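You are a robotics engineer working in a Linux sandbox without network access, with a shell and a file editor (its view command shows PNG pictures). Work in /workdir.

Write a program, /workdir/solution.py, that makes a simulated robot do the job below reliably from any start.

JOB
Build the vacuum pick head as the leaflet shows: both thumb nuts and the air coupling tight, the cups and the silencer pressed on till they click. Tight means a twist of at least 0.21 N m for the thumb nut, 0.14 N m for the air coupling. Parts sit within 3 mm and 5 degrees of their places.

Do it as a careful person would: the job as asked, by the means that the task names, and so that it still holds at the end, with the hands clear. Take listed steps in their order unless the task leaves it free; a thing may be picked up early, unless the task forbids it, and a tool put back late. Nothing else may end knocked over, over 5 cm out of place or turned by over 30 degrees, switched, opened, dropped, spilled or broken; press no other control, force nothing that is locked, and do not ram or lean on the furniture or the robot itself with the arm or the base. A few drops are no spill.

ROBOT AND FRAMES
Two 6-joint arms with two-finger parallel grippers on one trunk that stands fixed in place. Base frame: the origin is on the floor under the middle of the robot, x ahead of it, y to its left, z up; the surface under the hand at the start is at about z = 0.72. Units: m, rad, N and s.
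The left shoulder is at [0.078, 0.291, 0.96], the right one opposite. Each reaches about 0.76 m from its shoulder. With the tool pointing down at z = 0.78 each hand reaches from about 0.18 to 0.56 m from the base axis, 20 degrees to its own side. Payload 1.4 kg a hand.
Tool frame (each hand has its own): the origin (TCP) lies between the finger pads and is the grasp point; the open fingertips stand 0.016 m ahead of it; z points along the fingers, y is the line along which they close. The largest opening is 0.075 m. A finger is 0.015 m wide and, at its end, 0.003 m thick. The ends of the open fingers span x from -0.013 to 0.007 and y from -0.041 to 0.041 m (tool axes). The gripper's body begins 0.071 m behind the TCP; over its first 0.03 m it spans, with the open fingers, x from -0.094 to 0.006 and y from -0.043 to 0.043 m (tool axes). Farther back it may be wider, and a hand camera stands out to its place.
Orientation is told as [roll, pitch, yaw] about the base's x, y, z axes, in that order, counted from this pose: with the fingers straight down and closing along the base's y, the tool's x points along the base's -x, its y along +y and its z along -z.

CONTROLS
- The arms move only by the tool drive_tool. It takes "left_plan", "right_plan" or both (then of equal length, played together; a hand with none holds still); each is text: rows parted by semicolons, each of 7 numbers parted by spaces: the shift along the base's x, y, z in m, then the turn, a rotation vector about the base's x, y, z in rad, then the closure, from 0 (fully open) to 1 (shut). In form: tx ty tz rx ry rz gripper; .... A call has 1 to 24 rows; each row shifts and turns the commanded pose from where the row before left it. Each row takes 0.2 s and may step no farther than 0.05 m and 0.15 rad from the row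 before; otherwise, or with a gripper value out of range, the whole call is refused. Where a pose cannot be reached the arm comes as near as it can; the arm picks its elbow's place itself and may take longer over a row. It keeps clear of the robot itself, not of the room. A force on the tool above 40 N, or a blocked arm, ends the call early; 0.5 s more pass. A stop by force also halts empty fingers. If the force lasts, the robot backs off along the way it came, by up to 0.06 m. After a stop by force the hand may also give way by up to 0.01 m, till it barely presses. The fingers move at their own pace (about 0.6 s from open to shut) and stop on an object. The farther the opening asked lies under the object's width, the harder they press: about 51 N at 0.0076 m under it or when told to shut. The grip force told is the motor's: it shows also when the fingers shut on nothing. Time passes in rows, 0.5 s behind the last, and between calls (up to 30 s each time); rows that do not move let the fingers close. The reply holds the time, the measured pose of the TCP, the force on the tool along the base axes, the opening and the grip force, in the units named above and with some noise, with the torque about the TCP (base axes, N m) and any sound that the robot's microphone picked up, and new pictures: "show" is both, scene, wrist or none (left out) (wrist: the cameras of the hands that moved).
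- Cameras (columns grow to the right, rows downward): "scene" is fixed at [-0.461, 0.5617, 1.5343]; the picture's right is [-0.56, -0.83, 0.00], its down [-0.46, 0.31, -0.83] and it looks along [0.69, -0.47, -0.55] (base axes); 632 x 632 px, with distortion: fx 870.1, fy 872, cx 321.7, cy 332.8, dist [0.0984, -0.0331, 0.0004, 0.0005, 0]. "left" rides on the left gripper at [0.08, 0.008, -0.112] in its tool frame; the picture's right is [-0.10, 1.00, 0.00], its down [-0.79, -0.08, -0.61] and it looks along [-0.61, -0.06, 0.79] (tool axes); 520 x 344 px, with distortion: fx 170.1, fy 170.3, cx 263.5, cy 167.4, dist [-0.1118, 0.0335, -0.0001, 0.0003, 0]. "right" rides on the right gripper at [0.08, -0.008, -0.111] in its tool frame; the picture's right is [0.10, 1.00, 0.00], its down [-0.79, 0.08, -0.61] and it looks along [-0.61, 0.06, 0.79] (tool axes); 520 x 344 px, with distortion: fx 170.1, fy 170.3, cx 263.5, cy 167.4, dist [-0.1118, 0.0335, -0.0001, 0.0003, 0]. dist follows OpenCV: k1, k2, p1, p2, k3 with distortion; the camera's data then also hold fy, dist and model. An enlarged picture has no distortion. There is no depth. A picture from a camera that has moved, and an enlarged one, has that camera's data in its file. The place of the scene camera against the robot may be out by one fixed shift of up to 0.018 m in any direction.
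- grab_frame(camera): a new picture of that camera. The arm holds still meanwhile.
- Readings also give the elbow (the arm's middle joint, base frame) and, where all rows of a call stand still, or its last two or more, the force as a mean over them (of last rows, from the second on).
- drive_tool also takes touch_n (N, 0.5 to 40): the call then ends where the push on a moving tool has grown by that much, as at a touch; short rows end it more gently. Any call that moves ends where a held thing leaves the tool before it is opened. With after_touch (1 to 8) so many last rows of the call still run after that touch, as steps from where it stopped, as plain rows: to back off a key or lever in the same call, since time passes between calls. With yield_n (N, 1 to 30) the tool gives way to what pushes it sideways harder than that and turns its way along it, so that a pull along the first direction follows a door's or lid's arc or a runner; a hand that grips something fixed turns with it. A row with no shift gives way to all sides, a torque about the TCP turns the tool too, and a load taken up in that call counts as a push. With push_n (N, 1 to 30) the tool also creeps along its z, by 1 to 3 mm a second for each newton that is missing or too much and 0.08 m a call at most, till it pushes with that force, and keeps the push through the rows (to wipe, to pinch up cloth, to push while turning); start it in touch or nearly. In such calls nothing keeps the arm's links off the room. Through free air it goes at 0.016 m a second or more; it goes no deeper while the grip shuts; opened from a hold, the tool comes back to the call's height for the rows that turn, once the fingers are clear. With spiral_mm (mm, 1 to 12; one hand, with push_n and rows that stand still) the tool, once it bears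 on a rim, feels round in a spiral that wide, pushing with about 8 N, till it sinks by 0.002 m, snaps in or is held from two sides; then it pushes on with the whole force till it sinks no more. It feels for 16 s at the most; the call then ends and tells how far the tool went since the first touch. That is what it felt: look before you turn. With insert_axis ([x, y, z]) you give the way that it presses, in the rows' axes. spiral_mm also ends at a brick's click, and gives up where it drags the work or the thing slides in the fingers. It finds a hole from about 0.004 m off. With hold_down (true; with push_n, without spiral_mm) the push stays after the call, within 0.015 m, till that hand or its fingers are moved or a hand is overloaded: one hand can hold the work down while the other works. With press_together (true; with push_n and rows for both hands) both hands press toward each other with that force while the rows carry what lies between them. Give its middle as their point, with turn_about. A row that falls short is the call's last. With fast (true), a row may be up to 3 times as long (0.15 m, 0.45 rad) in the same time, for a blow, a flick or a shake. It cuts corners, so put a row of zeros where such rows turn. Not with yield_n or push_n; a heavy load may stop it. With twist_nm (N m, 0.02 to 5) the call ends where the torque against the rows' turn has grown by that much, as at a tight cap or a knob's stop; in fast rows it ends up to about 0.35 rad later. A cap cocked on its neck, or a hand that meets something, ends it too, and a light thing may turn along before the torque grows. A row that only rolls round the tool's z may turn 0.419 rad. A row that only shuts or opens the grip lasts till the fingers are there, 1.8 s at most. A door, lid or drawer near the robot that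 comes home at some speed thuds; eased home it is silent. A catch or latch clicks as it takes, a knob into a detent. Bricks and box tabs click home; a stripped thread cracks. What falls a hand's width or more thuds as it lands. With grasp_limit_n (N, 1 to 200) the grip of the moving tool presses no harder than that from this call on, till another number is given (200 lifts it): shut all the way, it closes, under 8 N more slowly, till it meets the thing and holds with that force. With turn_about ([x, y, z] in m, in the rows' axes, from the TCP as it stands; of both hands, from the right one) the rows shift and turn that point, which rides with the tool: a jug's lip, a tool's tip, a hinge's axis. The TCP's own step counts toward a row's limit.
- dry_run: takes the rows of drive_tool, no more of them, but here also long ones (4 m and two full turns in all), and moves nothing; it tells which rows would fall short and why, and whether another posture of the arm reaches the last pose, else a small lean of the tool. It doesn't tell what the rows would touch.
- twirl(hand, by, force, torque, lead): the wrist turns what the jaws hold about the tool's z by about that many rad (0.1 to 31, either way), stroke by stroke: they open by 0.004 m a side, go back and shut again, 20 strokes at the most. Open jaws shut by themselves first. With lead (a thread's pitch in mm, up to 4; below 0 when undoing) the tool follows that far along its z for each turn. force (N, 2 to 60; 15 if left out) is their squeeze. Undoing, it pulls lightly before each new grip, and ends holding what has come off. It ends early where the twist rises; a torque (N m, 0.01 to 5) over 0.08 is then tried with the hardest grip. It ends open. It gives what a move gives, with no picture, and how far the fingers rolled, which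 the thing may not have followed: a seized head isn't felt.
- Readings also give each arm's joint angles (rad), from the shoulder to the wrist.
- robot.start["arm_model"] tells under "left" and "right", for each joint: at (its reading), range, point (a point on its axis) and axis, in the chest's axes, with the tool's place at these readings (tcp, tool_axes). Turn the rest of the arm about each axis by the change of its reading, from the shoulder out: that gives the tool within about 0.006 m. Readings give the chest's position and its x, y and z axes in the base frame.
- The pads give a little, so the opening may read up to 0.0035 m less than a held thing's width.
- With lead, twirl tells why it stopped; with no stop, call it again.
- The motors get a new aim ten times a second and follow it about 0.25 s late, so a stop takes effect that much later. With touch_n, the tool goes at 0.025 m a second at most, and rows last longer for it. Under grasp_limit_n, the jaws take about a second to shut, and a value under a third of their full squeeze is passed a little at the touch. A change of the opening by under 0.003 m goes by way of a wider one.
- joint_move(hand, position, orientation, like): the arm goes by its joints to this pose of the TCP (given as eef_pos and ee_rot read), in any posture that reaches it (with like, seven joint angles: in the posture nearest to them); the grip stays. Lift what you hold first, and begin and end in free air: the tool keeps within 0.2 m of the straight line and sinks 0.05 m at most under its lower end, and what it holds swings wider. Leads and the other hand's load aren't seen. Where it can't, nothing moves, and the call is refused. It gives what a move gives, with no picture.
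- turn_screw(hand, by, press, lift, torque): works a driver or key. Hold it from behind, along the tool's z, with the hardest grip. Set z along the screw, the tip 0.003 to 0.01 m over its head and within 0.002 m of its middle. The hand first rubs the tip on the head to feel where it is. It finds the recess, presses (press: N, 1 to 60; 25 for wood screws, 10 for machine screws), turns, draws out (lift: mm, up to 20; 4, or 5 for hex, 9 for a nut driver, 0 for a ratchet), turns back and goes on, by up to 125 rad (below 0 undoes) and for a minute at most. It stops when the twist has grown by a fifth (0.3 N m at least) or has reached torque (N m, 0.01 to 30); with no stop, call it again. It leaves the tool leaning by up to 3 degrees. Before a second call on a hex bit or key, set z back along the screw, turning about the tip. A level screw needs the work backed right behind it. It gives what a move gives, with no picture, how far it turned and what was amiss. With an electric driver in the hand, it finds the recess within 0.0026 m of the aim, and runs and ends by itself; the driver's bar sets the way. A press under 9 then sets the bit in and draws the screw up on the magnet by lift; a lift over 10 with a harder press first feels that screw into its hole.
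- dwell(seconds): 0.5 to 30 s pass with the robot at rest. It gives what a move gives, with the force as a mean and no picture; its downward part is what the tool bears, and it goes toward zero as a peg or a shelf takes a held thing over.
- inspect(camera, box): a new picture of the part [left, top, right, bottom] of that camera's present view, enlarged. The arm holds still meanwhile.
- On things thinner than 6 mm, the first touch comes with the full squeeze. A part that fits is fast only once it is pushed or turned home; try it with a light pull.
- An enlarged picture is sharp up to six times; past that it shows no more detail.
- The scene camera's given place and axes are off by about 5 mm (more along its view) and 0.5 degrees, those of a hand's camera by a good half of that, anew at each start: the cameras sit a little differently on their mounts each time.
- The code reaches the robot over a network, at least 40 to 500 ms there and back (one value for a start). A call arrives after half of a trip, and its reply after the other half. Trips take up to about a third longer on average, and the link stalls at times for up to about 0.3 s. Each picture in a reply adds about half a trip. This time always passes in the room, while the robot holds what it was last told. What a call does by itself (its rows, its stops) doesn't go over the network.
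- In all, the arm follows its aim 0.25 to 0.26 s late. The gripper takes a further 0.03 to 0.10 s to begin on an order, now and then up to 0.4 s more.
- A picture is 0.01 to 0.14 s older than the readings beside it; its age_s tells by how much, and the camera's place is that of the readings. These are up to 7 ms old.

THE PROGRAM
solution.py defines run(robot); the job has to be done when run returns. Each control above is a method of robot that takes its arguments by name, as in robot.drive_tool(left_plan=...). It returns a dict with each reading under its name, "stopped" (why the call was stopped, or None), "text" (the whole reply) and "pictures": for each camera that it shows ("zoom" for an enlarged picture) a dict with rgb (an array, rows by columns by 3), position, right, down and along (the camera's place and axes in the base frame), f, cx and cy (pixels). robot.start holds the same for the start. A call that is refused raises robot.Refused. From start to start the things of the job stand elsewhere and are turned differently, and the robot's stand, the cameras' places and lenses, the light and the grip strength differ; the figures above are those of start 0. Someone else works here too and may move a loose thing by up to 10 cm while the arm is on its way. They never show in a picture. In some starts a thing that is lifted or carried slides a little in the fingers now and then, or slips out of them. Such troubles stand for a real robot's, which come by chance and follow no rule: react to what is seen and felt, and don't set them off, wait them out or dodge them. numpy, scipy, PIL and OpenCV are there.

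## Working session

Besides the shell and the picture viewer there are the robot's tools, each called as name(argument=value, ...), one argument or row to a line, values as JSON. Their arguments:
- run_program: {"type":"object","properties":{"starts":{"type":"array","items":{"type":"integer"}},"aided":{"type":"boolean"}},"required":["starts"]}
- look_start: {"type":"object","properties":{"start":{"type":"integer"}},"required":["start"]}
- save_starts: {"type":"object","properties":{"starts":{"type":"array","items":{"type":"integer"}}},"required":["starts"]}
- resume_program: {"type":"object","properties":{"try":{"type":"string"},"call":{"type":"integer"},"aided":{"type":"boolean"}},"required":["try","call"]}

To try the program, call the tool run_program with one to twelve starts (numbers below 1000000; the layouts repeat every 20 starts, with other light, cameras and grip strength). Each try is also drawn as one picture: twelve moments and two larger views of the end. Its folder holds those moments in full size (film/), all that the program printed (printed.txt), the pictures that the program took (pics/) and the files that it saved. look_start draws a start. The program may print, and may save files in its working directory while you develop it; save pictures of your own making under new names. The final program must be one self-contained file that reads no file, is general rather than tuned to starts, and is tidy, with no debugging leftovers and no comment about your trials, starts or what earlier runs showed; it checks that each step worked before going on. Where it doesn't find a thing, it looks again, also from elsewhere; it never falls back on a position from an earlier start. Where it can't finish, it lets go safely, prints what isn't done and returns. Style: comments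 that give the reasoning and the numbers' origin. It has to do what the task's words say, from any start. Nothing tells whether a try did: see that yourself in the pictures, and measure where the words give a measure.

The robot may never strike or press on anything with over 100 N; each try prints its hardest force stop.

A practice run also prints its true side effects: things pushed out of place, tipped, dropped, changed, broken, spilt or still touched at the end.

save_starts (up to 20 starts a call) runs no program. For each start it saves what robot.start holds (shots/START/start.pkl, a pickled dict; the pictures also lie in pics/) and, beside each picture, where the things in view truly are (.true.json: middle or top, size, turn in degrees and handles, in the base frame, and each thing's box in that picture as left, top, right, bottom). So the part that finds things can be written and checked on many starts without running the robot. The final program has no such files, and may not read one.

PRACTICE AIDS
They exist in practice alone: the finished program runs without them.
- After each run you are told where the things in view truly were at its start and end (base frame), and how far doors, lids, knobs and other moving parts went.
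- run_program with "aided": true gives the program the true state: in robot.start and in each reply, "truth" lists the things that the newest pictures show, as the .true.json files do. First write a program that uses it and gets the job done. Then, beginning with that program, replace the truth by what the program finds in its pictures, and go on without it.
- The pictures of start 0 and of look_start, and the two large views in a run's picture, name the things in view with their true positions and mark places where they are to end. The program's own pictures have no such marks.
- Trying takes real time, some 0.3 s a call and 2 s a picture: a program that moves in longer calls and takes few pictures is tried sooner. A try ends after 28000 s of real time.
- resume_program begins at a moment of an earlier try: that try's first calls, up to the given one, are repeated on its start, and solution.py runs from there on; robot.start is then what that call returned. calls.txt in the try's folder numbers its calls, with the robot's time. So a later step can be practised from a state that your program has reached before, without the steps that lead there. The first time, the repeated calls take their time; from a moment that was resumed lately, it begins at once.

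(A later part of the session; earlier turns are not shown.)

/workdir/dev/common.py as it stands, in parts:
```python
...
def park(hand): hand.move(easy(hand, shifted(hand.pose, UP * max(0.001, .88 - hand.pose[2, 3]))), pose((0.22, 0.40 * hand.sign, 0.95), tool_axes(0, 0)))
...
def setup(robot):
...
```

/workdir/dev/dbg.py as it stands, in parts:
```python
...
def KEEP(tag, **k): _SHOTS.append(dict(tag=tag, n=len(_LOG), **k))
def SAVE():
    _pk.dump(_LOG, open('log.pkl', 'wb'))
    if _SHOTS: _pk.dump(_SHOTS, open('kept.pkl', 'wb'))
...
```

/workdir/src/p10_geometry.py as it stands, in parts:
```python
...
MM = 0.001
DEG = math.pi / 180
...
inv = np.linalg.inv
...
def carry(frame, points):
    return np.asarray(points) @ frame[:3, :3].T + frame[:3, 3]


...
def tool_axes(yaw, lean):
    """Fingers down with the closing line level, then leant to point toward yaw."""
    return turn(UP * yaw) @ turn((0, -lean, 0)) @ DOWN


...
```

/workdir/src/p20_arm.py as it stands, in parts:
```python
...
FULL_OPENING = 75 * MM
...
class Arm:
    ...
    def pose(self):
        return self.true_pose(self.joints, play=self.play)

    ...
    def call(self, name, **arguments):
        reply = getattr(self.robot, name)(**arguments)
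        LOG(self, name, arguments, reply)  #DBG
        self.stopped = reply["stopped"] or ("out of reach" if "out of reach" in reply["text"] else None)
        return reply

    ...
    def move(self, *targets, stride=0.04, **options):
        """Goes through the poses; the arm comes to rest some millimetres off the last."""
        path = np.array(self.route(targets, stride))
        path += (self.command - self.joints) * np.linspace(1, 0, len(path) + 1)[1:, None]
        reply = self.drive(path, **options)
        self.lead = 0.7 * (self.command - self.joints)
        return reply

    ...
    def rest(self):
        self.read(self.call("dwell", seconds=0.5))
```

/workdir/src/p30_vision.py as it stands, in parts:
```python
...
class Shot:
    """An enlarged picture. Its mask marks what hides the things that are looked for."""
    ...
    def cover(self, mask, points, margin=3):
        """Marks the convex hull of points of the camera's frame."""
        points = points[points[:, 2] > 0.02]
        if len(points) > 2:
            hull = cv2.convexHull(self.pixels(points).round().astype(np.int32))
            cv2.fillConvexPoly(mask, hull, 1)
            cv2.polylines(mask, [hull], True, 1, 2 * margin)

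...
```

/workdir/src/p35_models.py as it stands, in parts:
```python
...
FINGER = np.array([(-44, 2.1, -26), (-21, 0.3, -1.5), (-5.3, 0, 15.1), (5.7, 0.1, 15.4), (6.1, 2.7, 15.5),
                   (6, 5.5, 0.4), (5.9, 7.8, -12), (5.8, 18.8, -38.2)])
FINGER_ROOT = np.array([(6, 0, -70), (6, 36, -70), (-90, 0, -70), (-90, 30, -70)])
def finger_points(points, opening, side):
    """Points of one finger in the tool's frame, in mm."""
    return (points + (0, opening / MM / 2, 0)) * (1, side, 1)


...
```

```bash
cd /workdir && cat src/p40_eyes.py src/p45_bench.py
```

```text
# ---------------------------------------------------------------- looking

class Hand(Arm):
    """An arm with its camera."""

    def __init__(self, robot, side, belief):
        super().__init__(robot, side, belief)
        picture = robot.start["pictures"][side]
        self.lens = {key: picture[key] for key in ("f", "cx", "cy", "dist")}
        self.view = np.array(picture["rgb"].shape[1::-1])
        self.eye = inv(self.linkage.forward(self.joints)[0]) @ camera_pose(picture)
        self.tint = table_tint(picture["rgb"])
        self.held = None

    def box_round(self, points, smallest):
        """The part of the wide view that holds these points of the tool's frame."""
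        lens = self.lens
        rays = carry(inv(self.eye), points)
        rays = rays[:, :2] / np.maximum(rays[:, 2:], 0.02)
        spot = np.minimum((rays ** 2).sum(axis=1, keepdims=True), 3)
        pixels = rays * (1 + lens["dist"][0] * spot + lens["dist"][1] * spot ** 2) * lens["f"] + (lens["cx"], lens["cy"])
        whole = self.view
        pixels = np.clip(pixels, 0, whole)
        size = whole * np.clip((np.ptp(pixels, axis=0) / whole).max(), smallest, 1)
        corner = np.clip((pixels.min(axis=0) + pixels.max(axis=0) - size) / 2, 0, whole - size)
        return [int(v) for v in (*corner, *(corner + size))]

    def look(self, points, margin=0.0, zoom=6):
        """A picture of these points of the room, enlarged as far as they and the zoom allow."""
        points = np.reshape(points, (-1, 1, 3)) + margin * np.vstack([np.eye(3), -np.eye(3)])
        box = self.box_round(carry(inv(self.pose), points.reshape(-1, 3)), 1 / zoom)
        shot = Shot(self.call("inspect", camera=self.side, box=box)["pictures"]["zoom"], self.tint)
        for side in (-1, 1):
            for corners in (np.vstack([FINGER[:7], FINGER_ROOT[[0, 2]]]), np.vstack([FINGER[6:], FINGER_ROOT])):
                shot.cover(shot.mask, carry(inv(self.eye), finger_points(corners, self.opening, side) * MM))
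        body = [(x, y, z) for x in (-94, 8) for y in (-50, 50) for z in (-130, -64)]
        shot.cover(shot.mask, carry(inv(self.eye), np.array(body) * MM))
        return shot

    @property
    def camera(self):
        return self.pose @ self.eye

    def calibrate_eye(self, stations):
        """Finds the camera's true place on the hand from the outline of the dark fingers.

        Of pictures from several stations the brightest is kept at each pixel, so that nothing
        dark behind the fingers remains.
        """
        box = self.box_round(np.array([(0, -34, 25), (0, 34, 25), (6, -34, -30), (6, 34, -30)]) * MM, 0.3)
        pictures = []
        for station in stations:
            self.move(station, opening=34 * MM, still=2)
            pictures.append(self.call("inspect", camera=self.side, box=box)["pictures"]["zoom"])
        shot = Shot({**pictures[0], "rgb": np.max([picture["rgb"] for picture in pictures], axis=0)}, self.tint)
        edges = finger_edges(self.opening)
        model = lambda frame: unmasked(shot, frame, edges, shot.mask)
        fit = Fit(shot, inv(self.eye), spread(3, 0.3), model, (24, 16, 10, 6, 4, 3, 2, 2))
        SHOW("eye", shot, [fit], step_between(inv(self.eye), fit.frame) * 1e3)  #DBG
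        if fit.share < 0.5:
            raise Trouble(f"the {self.side} camera does not show its fingers")
        self.eye = inv(fit.frame)

    def sensitivity(self, thing):
        """How the pose of a thing in the camera's frame depends on the arm's unknowns."""
        errors = self.belief.mean[self.part]
        seen = inv(self.camera) @ thing
        effect = np.zeros((6, len(self.belief.mean)))
        for i, change in enumerate(np.eye(15) * 1e-5):
            camera = self.true_pose(self.joints, errors + change, self.play) @ self.eye
            effect[:, self.part.start + i] = step_between(seen, inv(camera) @ thing) / 1e-5
        return effect

    def track_manifold(self, shot, model, reaches, start=None):
        """Fits the manifold in a picture; the result is for take_in."""
        manifold = self.belief.manifold
        effect = self.sensitivity(manifold)
        effect[:2, 30:32] = manifold[:2, :2].T
        effect[5, 32] = 1
        expected = effect @ self.belief.cov @ effect.T + spread(0.2, 0.1)
        guess = inv(self.camera) @ manifold
        fit = Fit(shot, guess, expected, model, reaches, start)
        fit.evidence = effect, expected, step_between(guess, fit.frame), fit.information
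        return fit
# ---------------------------------------------------------------- what stands where

TRAY_TOP = TABLE + 12 * MM
PAD = np.array([-1, 0, 7]) * MM  # the spot between the fingers, near their tips, that takes a part's axis
TIPS = np.array([(-5.3, 0, 15.3), (6, 0, 15.5)]) * MM


class Thing:
    """A part with its frame: in the room if loose, on the manifold if fitted, on the tool if held."""

    def __init__(self, shape, frame):
        self.shape, self.frame = shape, frame


def block(frame, length, width, rounding, top):
    """An obstacle that rises from the table: a rectangle with rounded rim, by its half sizes."""
    return frame[0, 3], frame[1, 3], heading(frame[:3, 0]), length, width, rounding, top


def blocks_of(shape, frame):
    if shape is KEEPER:
        return [block(frame, 141 * MM, 15 * MM, 0, frame[2, 3] + KEEPER.length)]
    if frame[2, 2] > 0.9:
        return [block(frame, 0, 0, radius, frame[2, 3] + height) for height, radius in zip(shape.heights, shape.radii)
                if radius > shape.radii[shape.heights > height].max(initial=0)]
    middle = carry(frame, UP * shape.length / 2)
    return [block(flat_pose(*middle, heading(frame[:3, 2])), max(shape.length / 2 - shape.radius / 2, 0), 0,
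                  shape.radius, carry(frame, shape.hull)[:, 2].max())]


def clearance(points, blocks):
    """The least distance of the points from the obstacles and the table."""
    x, y, yaw, length, width, rounding, top = np.array(blocks).T[..., None]
    dx, dy = points[:, 0] - x, points[:, 1] - y
    along = np.abs(dx * np.cos(yaw) + dy * np.sin(yaw)) - length
    across = np.abs(dy * np.cos(yaw) - dx * np.sin(yaw)) - width
    beside = np.hypot(np.maximum(along, 0), np.maximum(across, 0)) + np.minimum(np.maximum(along, across), 0) - rounding
    return min(np.maximum(beside, points[:, 2] - top).min(), points[:, 2].min() - TABLE)


def grip_pose(shape, foot, yaw, lean):
    """The tool's pose for holding an upright part with the fingertips at its grip_from."""
    axes = tool_axes(yaw, lean)
    dip = -((TIPS - PAD) @ axes[2]).min()
    return pose(foot + UP * (shape.grip_from + dip) - axes @ PAD, axes)


def holding_pose(held, foot, yaw, lean):
    """The tool's pose, near that yaw and lean, that sets the held part upright on a point."""
    axes = tool_axes(yaw, lean)
    axis = axes @ held[:3, 2]
    across = np.cross(axis, UP)
    axes = turn(unit(across) * math.atan2(norm(across), axis[2])) @ axes
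    return pose(foot - axes @ held[:3, 3], axes)


class Bench:
    """The things of the job, as far as they have been seen."""

    def __init__(self, belief):
        self.belief = belief
        self.loose = []
        self.fitted = [Thing(STUD, pose((x * MM, 0, 0))) for x in STUDS]
        self.fixtures = []  # obstacles that are no parts

    def blocks(self, without=None):
        manifold = self.belief.manifold
        top = manifold[2, 3]
        found = self.fixtures + [block(manifold, 142 * MM, 20 * MM, 0, top),
                                 block(manifold @ pose((0, -46 * MM, 0)), 54 * MM, 26 * MM, 0, top)]
        for things, frame in ((self.loose, np.eye(4)), (self.fitted, manifold)):
            found += [one for thing in things if thing is not without for one in blocks_of(thing.shape, frame @ thing.frame)]
        return found

    def stance(self, hand, pose_at, lean, opening, without=None, yaws=None):
        """The best yaw for the tool at that lean, as (cost, yaw); the cost is infinite if there is none."""
        blocks, points = self.blocks(without), hand_points(opening)
        bearing = heading(pose_at(0, lean)[:3, 3] - hand.linkage.foot)
        best = math.inf, None
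        for yaw in bearing + np.arange(-100, 101, 10) * DEG if yaws is None else yaws:
            target = pose_at(yaw, lean)
            room = clearance(carry(target, points), blocks)
            cost = 0.3 * abs(wrap(yaw - bearing)) + 2 * max(0, 1 - room / (5 * MM)) ** 2
            if room < -1 * MM or cost > best[0]:
                continue
            joints = hand.joints_for(target)
            above = None if joints is None else hand.joints_for(shifted(target, 0.06 * UP), joints)
            if above is None:
                continue
            slack = min(hand.linkage.slack(joints), hand.linkage.slack(above))
            if slack > 0.03:
                best = min(best, (cost + 4 * max(0, 0.15 - slack), yaw), key=lambda pair: pair[0])
        return best

    def assembly_edges(self, shot, frame, mask, without=None):
        """The edges of the manifold and the fitted parts that show if it lies at this frame.

        Also gives the mask of all that stands on the manifold.
        """
        eye = inv(frame)[:3, 3]
        covers = []
        for thing in self.fitted:
            covers.append(np.zeros_like(mask))
            points = carry(thing.frame, thing.shape.hull)
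            points[:, 2] = np.maximum(points[:, 2], 0)
            shot.cover(covers[-1], carry(frame, points))
        standing = sum(cover for cover, thing in zip(covers, self.fitted) if thing.shape is not KEEPER)
        floor = max([0] + [thing.frame[2, 3] + KEEPER.length for thing in self.fitted if thing.shape is KEEPER])
        rows = [unmasked(shot, frame, MANIFOLD_EDGES, mask + sum(covers))]
        for cover, thing in zip(covers, self.fitted):
            if thing is without or thing.shape is STUD:
                continue
            edges = moved_edges(thing.frame, thing.shape.edges(carry(inv(thing.frame), eye)))
            if thing.shape is KEEPER:
                rows.append(unmasked(shot, frame, edges, mask + standing)[::2])
            else:
                rows.append(unmasked(shot, frame, edges[edges[:, 2] > floor + MM], mask + standing - cover))
        return np.vstack(rows), standing
```

```bash
cd /workdir && cat dev/common.py dev/dbg.py build.py
```

```text
VERBOSE=[0]
def truth(robot_or_list, name):
    L = robot_or_list if isinstance(robot_or_list, list) else robot_or_list.start['truth']
    return [t for t in L if name in t['name']]
def T_(name, near=None, r=.05):
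    return [t['centre'] + [t['yaw'], t['tilt']] for t in _TRUTH[0] or [] if name in t['name'] and (near is None or norm(np.array(t['centre'][:2]) - near[:2]) < r)]
def bearing(hand, p): return heading(np.asarray(p)[:2] - hand.linkage.foot[:2])
def view_pose(p, yaw, lean, height=0.10, back=0.02):
    R = tool_axes(yaw, lean); return pose(p - R @ (back, 0, height), R)
def park(hand): hand.move(easy(hand, shifted(hand.pose, UP * max(0.001, .88 - hand.pose[2, 3]))), pose((0.22, 0.40 * hand.sign, 0.95), tool_axes(0, 0)))
def see_manifold(W, hand, span=0., zoom=4):
    M = hand.belief.manifold
    shot = hand.look(carry(M, np.array([(-142,20,0),(142,20,0),(-54,-72,0),(54,-72,0)])*MM), 0.01 + span, zoom)
    start = None
    if span:
        sc, start = search_plane(shot, inv(hand.camera) @ M, MANIFOLD_EDGES, span, np.arange(-9, 10, 3) * DEG, 0.0015)
    E = W.assembly_edges(shot, inv(hand.camera) @ M if start is None else start, shot.mask)[0]
    fit = hand.track_manifold(shot, lambda f: E, (8, 5, 3, 2, 2), start)
    if fit.share < .9 or VERBOSE[0]: SHOW('man', shot, [fit], fit.evidence[2] * 1e3)
    if fit.share > .5: hand.belief.update(*fit.evidence)
    return fit
def setup(robot):
    B = Belief(); L, R = Hand(robot, 'left', B), Hand(robot, 'right', B); W = Bench(B)
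    for h in (L, R): park(h)
    for k, h in enumerate((R, L)):
        h.calibrate_eye([pose((0.27, 0.30 * h.sign, 0.97), tool_axes(-0.2 * h.sign, 0)), pose((0.33, 0.22 * h.sign, 0.98), tool_axes(-0.5 * h.sign, .1)),pose((0.39, 0.12 * h.sign, 0.99), tool_axes(-0.2 * h.sign, 20 * DEG))])
        h.grip(FULL_OPENING)
        if k == 0:
            P = flat_pose(.5, 0, TABLE + MANIFOLD_HEIGHT, 0)
            shot = h.look(carry(P, [(-.16,-.25,0),(-.16,.25,0),(.18,-.25,0),(.18,.25,0)]))
            sc, F = search_plane(shot, inv(h.camera) @ P, MANIFOLD_EDGES, 0.17, np.arange(0, 360, 5) * DEG, 0.0025)
            B.place_manifold(h.camera @ F, 50, 10); SAY('search', sc, B.mean[30:])
        see_manifold(W, h, .04); see_manifold(W, h)
        for dx, yaw, lean, ht in ((-.07, 0, 15, .12), (-.07, 50, 10, .10), (0, -45, 25, .10), (.05, 10, 35, .10)):
            M = B.manifold; p = M[:3, 3] + M[:3, 0] * np.sign(M[1, 0]) * -h.sign * dx
            for extra in (0, 10, 20, 30):
                T = view_pose(p, bearing(h, p) + yaw * DEG * h.sign, (lean + extra) * DEG, ht); q = h.joints_for(T)
                if q is not None and h.linkage.slack(q) > .05: break
            else: continue
            h.move(T); h.rest(); see_manifold(W, h, .015)
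        park(h)
    m = truth(robot, 'manifold')[0]; Mt = flat_pose(*m['centre'][:2], .754, m['yaw'] * DEG) @ pose((0, .026, 0))
    W.off = B.manifold @ inv(Mt); SAY('manifold', B.mean[30:] * (1e3, 1e3, 1 / DEG), Mt[:3, 3] * 1e3, m['yaw'])
    for nm, sh, z in (('stem', STEM, .732), ('cup', CUP, .732), ('nut', NUT, .732), ('keeper', KEEPER, .736)):
        W.loose += [Thing(sh, W.off @ flat_pose(*t['centre'][:2], z, t['yaw'] * DEG)) for t in truth(robot, nm)]
    return W, L, R
def part_model(shot, shape, mask=None):
    return lambda f: unmasked(shot, f, shape.edges(inv(f)[:3, 3]), shot.mask if mask is None else mask)
U6 = np.r_[[1e3] * 3, [1 / DEG] * 3]
def see_part(hand, shape, frame, cov, reaches=(12, 8, 5, 3, 2, 2), tag='part', zoom=6):
    shot = hand.look(carry(frame, shape.hull), 0.008, zoom)
    g = inv(hand.camera) @ frame
    fit = Fit(shot, g, cov, part_model(shot, shape), reaches)
    SHOW(tag + '_' + shape.name, shot, [fit], step_between(g, fit.frame) * U6)
    KEEP(tag, shape=shape.name, rgb=shot.rgb, f=shot.focal, c=shot.centre, mask=shot.mask, tint=hand.tint, frame=fit.frame, guess=g, camera=hand.camera)
    return hand.camera @ fit.frame, fit
def easy(hand, T):
    across = np.cross(unit((T[:3, 3] - hand.linkage.foot) * (1, 1, 0)), UP)
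    for a in np.arange(0, 40, 3) * DEG:
        P = pose(T[:3, 3], turn(across * a) @ T[:3, :3]); q = hand.joints_for(P)
        if q is not None and hand.linkage.slack(q) > .03: return P
    return T
def travel(hand, *targets, **k):
    a, b = hand.pose, targets[0]; z = max(.86, b[2, 3])
    hand.move(*([easy(hand, shifted(a, UP * (z - a[2, 3])))] if a[2, 3] < z - .01 else []), *([easy(hand, shifted(b, UP * (z - b[2, 3])))] if b[2, 3] < z - .005 else []), *targets, **k)
def restore(robot):
    W, L, R = RESTORE(robot, _BLOB)[:3]
    L.linkage.mirror, R.linkage.mirror = 1, -1
    for t in W.loose:
        if isinstance(t.shape, Keeper): t.shape = KEEPER
    W.loose += [Thing(COUPLING, W.off @ pose((.4705, .2735, .7355))), Thing(SILENCER, W.off @ pose((.4595, .2245, .7325)))]
    return W, L, R
def fetch(W, hand, shape, seat, entry, k=0):
    t = sorted([t for t in W.loose if t.shape is shape], key=lambda t: t.frame[0, 3])[k]
    c, lean, y0, y1 = plan(W, hand, t, seat)
    pick(W, hand, t, y0, lean)
    travel(hand, holding_pose(hand.held.frame, carry(W.belief.manifold, entry) + UP * .018, y1, lean))
    return y1, lean
def pick(W, hand, thing, yaw, lean):
    shape = thing.shape; F = thing.frame; foot = F[:3, 3]; lift = shape.length - shape.grip_from + .014
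    G = grip_pose(shape, foot, yaw, lean)
    travel(hand, shifted(G, UP * lift), opening=2 * shape.grip_radius + .014); hand.rest()
    if shape is KEEPER:
        F, fit = see_part(hand, shape, F, spread((4, 4, .8), (.3, .3, 2)), (16, 12, 8, 5, 3, 2, 2)); yaw = yaw + wrap(2 * (heading(F[:3, 0]) - yaw)) / 2
    else: F, fit = see_part(hand, shape, F, spread((4, 4, .6), (.4, .4, .1)), (24, 16, 12, 8, 5, 3, 2, 2), zoom=5)
    G = grip_pose(shape, F[:3, 3], yaw, lean)
    hand.correct(shifted(G, UP * (lift - .009))); hand.correct(shifted(G, UP * .006), stride=.012); hand.correct(G, stride=.004); e = gap(hand.pose, G) * 1e3
    r = hand.grip(0); SAY('gripped', e[:3], hand.opening * 1e3, gap(hand.pose, G)[:3] * 1e3)
    H = inv(hand.pose) @ F; H[1, 3] = 0
    hand.correct(shifted(hand.pose, UP * .025), stride=.008)
    hand.move(shifted(hand.pose, UP * .045)); hand.rest()
    F, fit = see_part(hand, shape, hand.pose @ H, spread((.7, .7, .4), 1.5), tag='held')
    W.loose.remove(thing); hand.held = Thing(shape, inv(hand.pose) @ F)
def see_both(W, hand, tag='both', margin=.05):
    shape, H = hand.held.shape, hand.held.frame; F = hand.pose @ H; M = hand.belief.manifold
    shot = hand.look(F[:3, 3], margin if shape is not KEEPER else .13, 4)
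    mask = shot.mask.copy(); shot.cover(mask, carry(inv(hand.camera) @ F, shape.hull), 4)
    E, _ = W.assembly_edges(shot, inv(hand.camera) @ M, mask)
    fit = hand.track_manifold(shot, lambda f: E, (8, 5, 3, 2, 2))
    if fit.share > .5: hand.belief.update(*fit.evidence)
    g = inv(hand.eye) @ H
    f2 = Fit(shot, g, spread((.5,.5,.2), .7), part_model(shot, shape), (6, 4, 3, 2, 2))
    SHOW(tag, shot, [fit, f2], fit.evidence[2][:3] * 1e3, (step_between(g, f2.frame) * U6)[:5])
    hand.held.frame = hand.eye @ f2.frame
def where(hand, target): return (carry(inv(hand.belief.manifold), (hand.pose @ hand.held.frame)[:3, 3]) - target) * 1e3
def plan(W, hand, thing, seat):
    best = (math.inf,); sh = thing.shape; foot = carry(W.belief.manifold, seat)
    for lean in np.arange(0, 41, 8) * DEG:
        if lean * 2 > best[0]: break
        ys = lambda F: [heading(F[:3, 0]), heading(-F[:3, 0])] if sh is KEEPER else None
        a = W.stance(hand, lambda y, l: grip_pose(sh, thing.frame[:3, 3], y, l), lean, 2 * sh.grip_radius + .014, thing, ys(thing.frame))
        b = W.stance(hand, lambda y, l: grip_pose(sh, foot, y, l), lean, 2 * sh.grip_radius + .005, None, ys(W.belief.manifold))
        best = min(best, (a[0] + b[0] + 2 * lean, lean, a[1], b[1]), key=lambda t: t[0])
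    SAY('plan', hand.side, sh.name, best[0], np.array(best[1:], float) / DEG)
    return best
def press(hand, force, stride=.008, **k):
    q = hand.joints + hand.effort(-UP * force, (hand.pose @ hand.held.frame)[:3, 3])
    return hand.drive(hand.between(hand.command, q, stride), **k)
def enter(W, hand, entry, yaw, lean, sunk=3.2, force=3, n=12):
    at = lambda z: holding_pose(hand.held.frame, carry(W.belief.manifold, entry) + UP * z, yaw, lean)
    hand.rest(); see_both(W, hand)
    hand.correct(at(.010)); hand.correct(at(.005), stride=.005); hand.correct(at(.002), stride=.004); out = [where(hand, entry)]
    lead = hand.lead.copy(); u = np.zeros(3)
    for i in range(n):
        base = hand.joints_for(at(-.004), hand.joints, hand.play) + lead + hand.effort(-UP * min(i, 2) / 2 * (force - 1), (hand.pose @ hand.held.frame)[:3, 3])
        q = hand.linkage.inverse(shifted(hand.linkage.forward(base)[0], u), base)
        hand.drive(hand.between(hand.command, q, .003))
        w = where(hand, entry); out.append(w)
        if w[2] < -sunk: break
        e = W.belief.manifold[:3, :3] @ (w * (1, 1, 0)) * MM
        u -= unit(e) * max(1.2 * norm(e), .8 * MM)
    SAY('enter', len(out) - 1, ' '.join('(%.1f %.1f %.1f)' % tuple(w) for w in out), hand.force[2])
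    hand.lead = lead
    return at
def release(W, hand, seat):
    sh = hand.held.shape; hand.relax(); hand.grip(2 * sh.grip_radius + .006)
    T = Thing(sh, pose(seat)); W.fitted.append(T); hand.held = None
    hand.move(shifted(hand.pose, UP * (sh.length - sh.grip_from + .015)), stride=.012)
    return T
def wiggle(hand, target, lead, force, radii, per=8, **k):
    q0 = hand.joints_for(target, hand.joints, hand.play)
    base = q0 + lead + hand.effort(-UP * force, (hand.pose @ hand.held.frame)[:3, 3])
    F = hand.linkage.forward(base)[0]; path = []
    for i, r in enumerate(radii):
        a = 2 * math.pi * i / per
        q = hand.linkage.inverse(shifted(F, r * MM * np.array([math.cos(a), math.sin(a), 0])), base)
        path.append(base if q is None else q)
    return hand.drive(path, **k)
def put_keeper(W, L):
    B = W.belief; t = [t for t in W.loose if t.shape is KEEPER][0]; seat = np.array([0, 0, 4]) * MM
    c, lean, y0, y1 = plan(W, L, t, seat)
    pick(W, L, t, y0, lean)
    flip = 0 if math.cos(y1 - y0) * ((L.pose @ L.held.frame)[:3, 0] @ B.manifold[:3, 0]) > 0 else math.pi
    at = lambda z: B.manifold @ flat_pose(0, 0, z, flip) @ inv(L.held.frame)
    err = lambda: step_between(B.manifold @ flat_pose(0, 0, .004, flip), L.pose @ L.held.frame) * U6
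    travel(L, at(.055)); L.rest(); see_both(W, L)
    L.correct(at(.046)); SAY(err()); L.correct(at(.040), stride=.004); SAY(err())
    for z in (.036, .030, .026, .020, .012, .004, -.002):
        lead = L.lead.copy(); L.correct(at(z), stride=.003); SAY(z, err(), L.force)
        if z < .03: L.lead = lead
    press(L, 5, still=1); SAY(err(), L.force)
    L.relax(); L.grip(.04); W.fitted.append(Thing(KEEPER, pose(seat))); L.held = None
    L.move(shifted(L.pose, UP * .05), stride=.012); L.rest(); see_manifold(W, L); SAY(T_('keeper'))
def strokes(W, hand, shape, seat, z, yaw, lean, half, n, pitch, name, grip=8):
    B = W.belief; mid = yaw; turned = 0; lead = hand.lead.copy(); hits = 0
    def arc(a, b, z):
        foot = carry(B.manifold, seat * (1, 1, 0) + UP * z); out = []; q = hand.joints
        for y in np.linspace(a, b, int(abs(a - b) / .12) + 2):
            q = hand.joints_for(grip_pose(shape, foot, y, lean), q); out.append(q + lead)
        return out
    for i in range(n):
        hand.drive(arc(yaw, mid - half, z), opening=0, grasp_limit_n=grip); now = heading(hand.pose[:3, 1]) - math.pi / 2
        turned += wrap(yaw - now) % (2 * math.pi); z = max(seat[2], z - pitch * (yaw - (mid - half)) / 2 / math.pi)
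        l6 = -(hand.command - hand.joints)[5] * 1e3 * hand.linkage.mirror
        SAY('stroke', i, turned, z * 1e3, where(hand, seat), hand.force[2], hand.moment[2], l6, T_(name, carry(B.manifold, seat), .015))
        hits += l6 > 14
        if hand.stopped or hits > 1: return now
        hand.drive([], opening=2 * shape.grip_radius + .007, still=1)
        hand.drive(arc(now, mid + half, z)); yaw = mid + half
        e = gap(hand.pose, grip_pose(shape, carry(B.manifold, seat * (1, 1, 0) + UP * z), yaw, lean))[:3] * 1e3
        lead += .5 * (hand.command - hand.joints - lead) * (1, 1, 1, 1, 1, 0)
        hand.drive([], opening=0, still=1); SAY('   regrip', e, hand.opening * 1e3)
def tighten(hand, shape, name, n=8):
    hand.drive([], opening=0, still=2, grasp_limit_n=200)
    for i in range(n):
        q = hand.command.copy(); q[5] -= hand.linkage.mirror * .012
        hand.drive([q], still=2); SAY('tighten', (hand.command - hand.joints) * 1e3, hand.joints[5] * 1e3, hand.moment, T_(name, hand.pose[:3, 3], .02), T_('manifold'))
def rows(hand, path, closures, **k):
    frames = [hand.linkage.forward(q)[0] for q in [hand.command] + path]
    plan = ';'.join(' '.join('%.6f' % v for v in (*gap(a, b), c)) for a, b, c in zip(frames, frames[1:], closures))
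    r = hand.call('drive_tool', **{hand.side + '_plan': plan}, **k); hand.read(r); hand.command = hand.joints.copy() if hand.stopped else path[-1]; hand.closure = closures[-1]
def fstrokes(W, hand, shape, seat, z, yaw, lean, half, n, pitch, name, grip=8, step=.3):
    B = W.belief; mid = yaw; turned = 0; lead = hand.lead.copy(); hits = 0
    def arc(a, b, z):
        foot = carry(B.manifold, seat * (1, 1, 0) + UP * z); out = []; q = hand.joints
        for y in np.linspace(a, b, int(abs(a - b) / step) + 2)[1:]:
            q = hand.joints_for(grip_pose(shape, foot, y, lean), q); out.append(q + lead)
        return out
    op = 1 - (2 * shape.grip_radius + .012) / FULL_OPENING
    for i in range(n):
        if i:
            P = [hand.command] + arc(mid - half, mid + half, z); P += P[-1:] * 2
            rows(hand, P, [op] * (len(P) - 1) + [1], fast=True, grasp_limit_n=grip); yaw = mid + half
            SAY('   regrip', gap(hand.pose, grip_pose(shape, carry(B.manifold, seat * (1, 1, 0) + UP * z), yaw, lean))[:3] * 1e3, hand.opening * 1e3, T_(name, carry(B.manifold, seat), .015))
        P = arc(yaw, mid - half, z); P += P[-1:] * 2
        rows(hand, P, [1] * len(P), fast=True, grasp_limit_n=grip); now = heading(hand.pose[:3, 1]) - math.pi / 2
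        turned += wrap(yaw - now) % (2 * math.pi); z = max(seat[2], z - pitch * (yaw - (mid - half)) / 2 / math.pi)
        l6 = -(hand.command - hand.joints)[5] * 1e3 * hand.linkage.mirror
        SAY('stroke', i, turned, z * 1e3, where(hand, seat), hand.force[2], hand.moment, l6, T_(name, carry(B.manifold, seat), .015), T_('manifold')[0][3:4])
        hits += hand.moment[2] > .13
        if hand.stopped or hits > 1: return now
import pickle as _pk, os as _os, time as _time
np.set_printoptions(suppress=True, precision=2, linewidth=200)
_LOG = []; _N = [0]; _SHOTS = []; _TRUTH = [None]
def LOG(arm, name, arguments, reply):
    r = {k: v for k, v in reply.items() if k != 'pictures'}
    if reply.get('truth'): _TRUTH[0] = reply['truth']
    _LOG.append(dict(side=arm.side, name=name, args=arguments, reply=r, q=arm.joints.copy(), cmd=arm.command.copy(), mean=arm.belief.mean.copy()))
    t = [l for l in reply['text'].split('\n') if not l.startswith(('clock', 'left_', 'right_', 'chest', 'truth', 'left joints', 'right joints'))]
    if name != 'inspect' and (reply['stopped'] or t): print('   [%d] %s stopped=%s %s' % (len(_LOG), arm.side, reply['stopped'], ' | '.join(t)[:300]))
def SAY(*a): print('[%d]' % len(_LOG), *[round(float(x), 2) if isinstance(x, (float, np.floating)) else x for x in a])
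def SHOW(tag, shot, fits=(), *a):
    im = cv2.resize(shot.rgb, None, fx=2, fy=2, interpolation=cv2.INTER_CUBIC)
    c = cv2.findContours(shot.mask, cv2.RETR_LIST, cv2.CHAIN_APPROX_NONE)[0]
    cv2.drawContours(im, [x * 2 for x in c], -1, (255, 255, 0), 1)
    for f in fits:
        if hasattr(f, 'pixels'):
            for q, g in zip(f.pixels, f.good): cv2.circle(im, tuple(int(round(x)) for x in (q + .5) * 2 - .5), 1, (0, 255, 0) if g else (255, 0, 255), -1)
    name = 'v%04d_%s' % (len(_LOG), tag); cv2.putText(im, name, (5, 22), 0, .8, (255, 255, 255), 2)
    cv2.imwrite(name + '.jpg', im[..., ::-1], [cv2.IMWRITE_JPEG_QUALITY, 88])
    SAY(tag, ' '.join('%d/%.2f' % (f.hits, f.share) for f in fits), *a)
def KEEP(tag, **k): _SHOTS.append(dict(tag=tag, n=len(_LOG), **k))
def SAVE():
    _pk.dump(_LOG, open('log.pkl', 'wb'))
    if _SHOTS: _pk.dump(_SHOTS, open('kept.pkl', 'wb'))
class _P(_pk.Pickler):
    def persistent_id(self, o):
        if type(o).__name__ == 'Robot': return 'robot'
        if isinstance(o, (type, Turned, Keeper)):
            for k, v in globals().items():
                if v is o and k[0] != '_': return k
def CHECK(tag, state):
    with open('check_%s.pkl' % tag, 'wb') as f: _P(f).dump((len(_LOG), state))
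    SAY('checkpoint', tag)
def RESTORE(robot, blob):
    import io, base64, zlib
    u = _pk.Unpickler(io.BytesIO(zlib.decompress(base64.b64decode(blob)))); u.persistent_load = lambda k: robot if k == 'robot' else globals()[k]
    n, state = u.load(); _LOG.extend([None] * n); return state
"""build.py [extra files] : development build; build.py final : the tidy file"""
import sys,glob,re,base64,zlib
final=sys.argv[1:]==['final']
parts=[open(f).read().strip('\n') for f in sorted(glob.glob('/workdir/src/p*.py'))]
parts=[p for p in parts if p]
if not final: parts[1:1]=[open('/workdir/dev/dbg.py').read()];parts+=[open(f).read() if f.endswith('.py') else '_BLOB=%r'%base64.b64encode(zlib.compress(open(f,'rb').read())) for f in sys.argv[1:]]
s='\n\n\n'.join(parts)+'\n'
if final: s=''.join(l for l in s.splitlines(True) if '#DBG' not in l)
open('/workdir/solution.py','w').write(s);compile(s,'solution.py','exec');print(len(s.splitlines()),'lines')
```

View /workdir/start0/pics/000_scene.png

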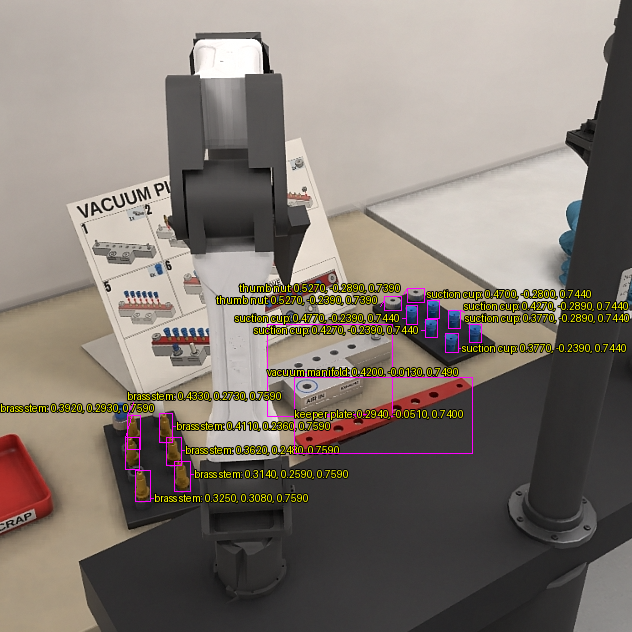

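```bash
cd /workdir && cat mont.py && ls shots/0 shots/0/pics && python3 - <<'E'
import json,glob,numpy as np
for s in range(20):
    T={}
    for f in glob.glob(f'shots/{s}/pics/*.true.json'):
        d=json.load(open(f))
        L=d if isinstance(d,list) else d.get('things',d)
        for t in L: T[t['name']]=t
    if s==0: print(list(T.values())[0]); print(list(T))
    def m(k):
        v=[t for n,t in T.items() if k in n]
        if not v: return None
        c=np.array([t['centre'][:2] for t in v]); return (len(v),c.mean(0).round(3).tolist(), round(v[0]['yaw']))
    print(s,'man',m('manifold')[1:],'keep',m('keeper'),'stem',m('stem')[:2],'cup',m('cup')[:2],'nut',m('nut'))
E
```

```text
"""mont.py cols width files... -> view/o.jpg"""
import sys,cv2,numpy as np
c,w=int(sys.argv[1]),int(sys.argv[2]);I=[cv2.imread(f) for f in sys.argv[3:]]
h=int(w*I[0].shape[0]/I[0].shape[1]);I=[cv2.resize(i,(w,h),interpolation=cv2.INTER_AREA) for i in I]
I+=[0*I[0]]*(-len(I)%c)
cv2.imwrite('/workdir/view/o.jpg',np.vstack([np.hstack(I[i:i+c]) for i in range(0,len(I),c)]),[1,90])
shots/0:
pics
start.pkl

shots/0/pics:
000_left.json
000_left.png
000_left.true.json
000_right.json
000_right.png
000_right.true.json
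000_scene.json
000_scene.png
000_scene.true.json
{'name': 'vacuum manifold', 'centre': [0.42, -0.013, 0.749], 'size': [0.284, 0.092, 0.058], 'yaw': -92.0, 'tilt': 0, 'foot_top_z': [0.72, 0.778], 'box': [152, 117, 260, 157]}
['vacuum manifold', 'brass stem', 'keeper plate', 'suction cup', 'thumb nut']
0 man ([0.42, -0.013], -92) keep (1, [0.294, -0.051], -95) stem (1, [0.411, 0.236]) cup (1, [0.47, -0.28]) nut (1, [0.527, -0.289], -90)
1 man ([0.562, -0.06], -79) keep (1, [0.411, -0.079], -105) stem (1, [0.464, 0.167]) cup (1, [0.545, -0.338]) nut (1, [0.594, -0.327], -77)
2 man ([0.422, 0.02], -107) keep (1, [0.243, 0.059], -89) stem (1, [0.418, 0.212]) cup (1, [0.3, -0.302]) nut (1, [0.357, -0.322], -121)
3 man ([0.453, 0.027], -101) keep (1, [0.331, 0.065], -93) stem (1, [0.401, 0.273]) cup (1, [0.507, -0.259]) nut (1, [0.557, -0.254], -85)
4 man ([0.474, -0.081], -68) keep (1, [0.334, -0.059], -93) stem (1, [0.47, 0.185]) cup (1, [0.416, -0.35]) nut (1, [0.466, -0.357], -98)
5 man ([0.422, -0.031], -102) keep (1, [0.263, 0.033], -90) stem (1, [0.518, 0.254]) cup (1, [0.376, -0.297]) nut (1, [0.426, -0.299], -92)
6 man ([0.516, -0.057], 85) keep (1, [0.416, -0.042], -89) stem (1, [0.446, 0.161]) cup (1, [0.529, -0.326]) nut (1, [0.579, -0.327], -92)
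7 man ([0.529, 0.012], 83) keep (1, [0.419, 0.02], -93) stem (1, [0.483, 0.215]) cup (1, [0.57, -0.3]) nut (1, [0.619, -0.312], -104)
8 man ([0.47, 0.012], -98) keep (1, [0.325, 0.029], -84) stem (1, [0.475, 0.277]) cup (1, [0.514, -0.293]) nut (1, [0.564, -0.294], -91)
9 man ([0.526, -0.011], -71) keep (1, [0.376, 0.063], -78) stem (1, [0.635, 0.225]) cup (1, [0.479, -0.333]) nut (1, [0.528, -0.327], -83)
10 man ([0.54, 0.064], -97) keep (1, [0.363, -0.024], -85) stem (1, [0.485, 0.306]) cup (1, [0.576, -0.255]) nut (1, [0.625, -0.267], -103)
11 man ([0.583, 0.031], 111) keep (1, [0.425, 0.023], -89) stem (1, [0.495, 0.265]) cup (1, [0.629, -0.289]) nut (1, [0.677, -0.275], -73)
12 man ([0.58, 0.037], -101) keep (1, [0.42, -0.003], -82) stem (1, [0.488, 0.286]) cup (1, [0.459, -0.293]) nut (1, [0.503, -0.318], -120)
13 man ([0.478, 0.029], 86) keep (1, [0.288, 0.002], -86) stem (1, [0.47, 0.325]) cup (1, [0.463, -0.263]) nut (1, [0.512, -0.277], -106)
14 man ([0.503, -0.056], 98) keep (1, [0.372, 0.016], -94) stem (1, [0.549, 0.176]) cup (1, [0.534, -0.326]) nut (1, [0.583, -0.336], -102)
15 man ([0.488, -0.062], -94) keep (1, [0.363, -0.042], -88) stem (1, [0.513, 0.171]) cup (1, [0.483, -0.341]) nut (1, [0.533, -0.346], -96)
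16 man ([0.466, 0.006], -76) keep (1, [0.275, -0.032], -101) stem (1, [0.47, 0.214]) cup (1, [0.477, -0.296]) nut (1, [0.526, -0.285], -77)
17 man ([0.508, -0.034], 94) keep (1, [0.382, -0.078], -74) stem (1, [0.42, 0.272]) cup (1, [0.504, -0.311]) nut (1, [0.554, -0.312], -90)
18 man ([0.471, 0.092], -107) keep (1, [0.31, 0.1], -85) stem (1, [0.414, 0.306]) cup (1, [0.414, -0.235]) nut (1, [0.464, -0.233], -88)
19 man ([0.522, 0.06], -91) keep (1, [0.36, 0.109], -98) stem (1, [0.547, 0.263]) cup (1, [0.394, -0.285]) nut (1, [0.445, -0.319], -114)
```

```bash
cd /workdir && python3 mont.py 2 640 shots/0/pics/000_left.png shots/0/pics/000_right.png shots/9/pics/000_left.png shots/11/pics/000_right.png && python3 - <<'E'
import pickle
K=pickle.load(open('/workdir/runs/024_start0/kept.pkl','rb'));print(K[0]['rgb'].shape,K[0]['f'])
E
ls runs/024_start0 | head -20; cat dev/load.py
```

```text
(347, 520, 3) 822.0
calls.txt
film
film.png
kept.pkl
log.pkl
pics
printed.txt
solution.py
v0050_part_coupling.jpg
v0058_held_coupling.jpg
v0061_both.jpg
import glob,pickle
for _f in sorted(glob.glob('/workdir/src/p*.py')):
    exec(compile(open(_f).read(),_f,'exec'))
    if 'p10' in _f: exec(open('/workdir/dev/dbg.py').read())
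def kshot(k):
    s=Shot(dict(rgb=k['rgb'],f=k['f'],cx=k['c'][0],cy=k['c'][1]),k['tint'])
    if 'mask' in k: s.mask=k['mask']
    return s
```

View /workdir/view/o.jpg

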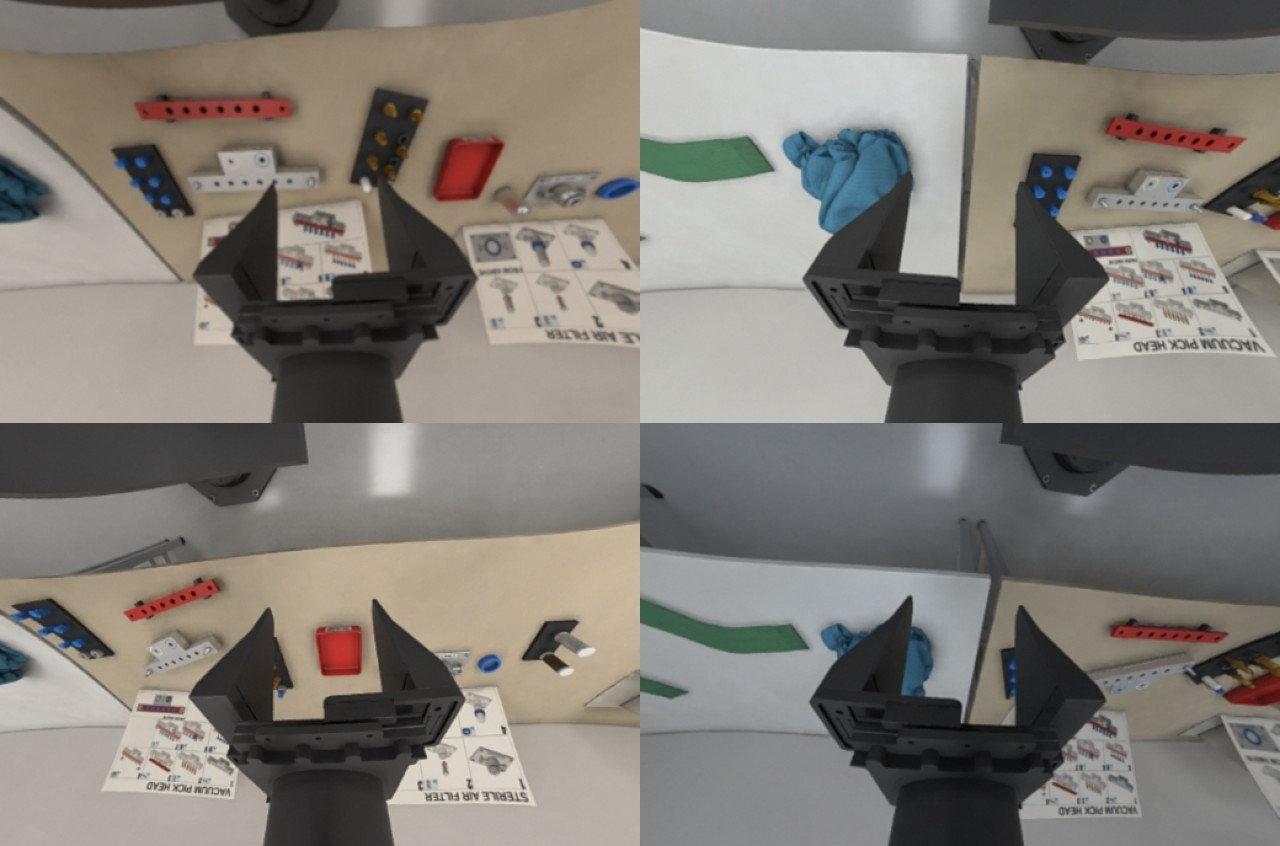

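```bash
cd /workdir && cat > dev/e19.py <<'E'
STATIONS = [(0.17, 0.40, -20), (0.17, 0.16, 10), (0.24, 0.07, -20), (0.36, 0.12, 20), (0.36, 0.42, -30)]
def run(robot):
    try:
        W, L, R = setup(robot)
        for h in (L, R):
            for x, y, yaw in STATIONS:
                A = tool_axes(yaw * DEG * h.sign, 17 * DEG)
                T = pose(np.array((x, y * h.sign, 1.03)) - A @ h.eye[:3, 3], A)
                h.move(T, opening=FULL_OPENING); h.rest()
                for box in ([54, 14, 264, 153], [262, 14, 472, 153]):
                    s = Shot(h.call('inspect', camera=h.side, box=box)['pictures']['zoom'], h.tint)
                    for side in (-1, 1):
                        for corners in (np.vstack([FINGER[:7], FINGER_ROOT[[0, 2]]]), np.vstack([FINGER[6:], FINGER_ROOT])):
                            s.cover(s.mask, carry(inv(h.eye), finger_points(corners, h.opening, side) * MM))
                    KEEP('tile', rgb=s.rgb, f=s.focal, c=s.centre, mask=s.mask, tint=h.tint, camera=h.camera, side=h.side, manifold=W.belief.manifold, off=W.off)
            park(h)
    finally: SAVE()
E
python3 build.py dev/common.py dev/e19.py
```

```text
1167 lines
```

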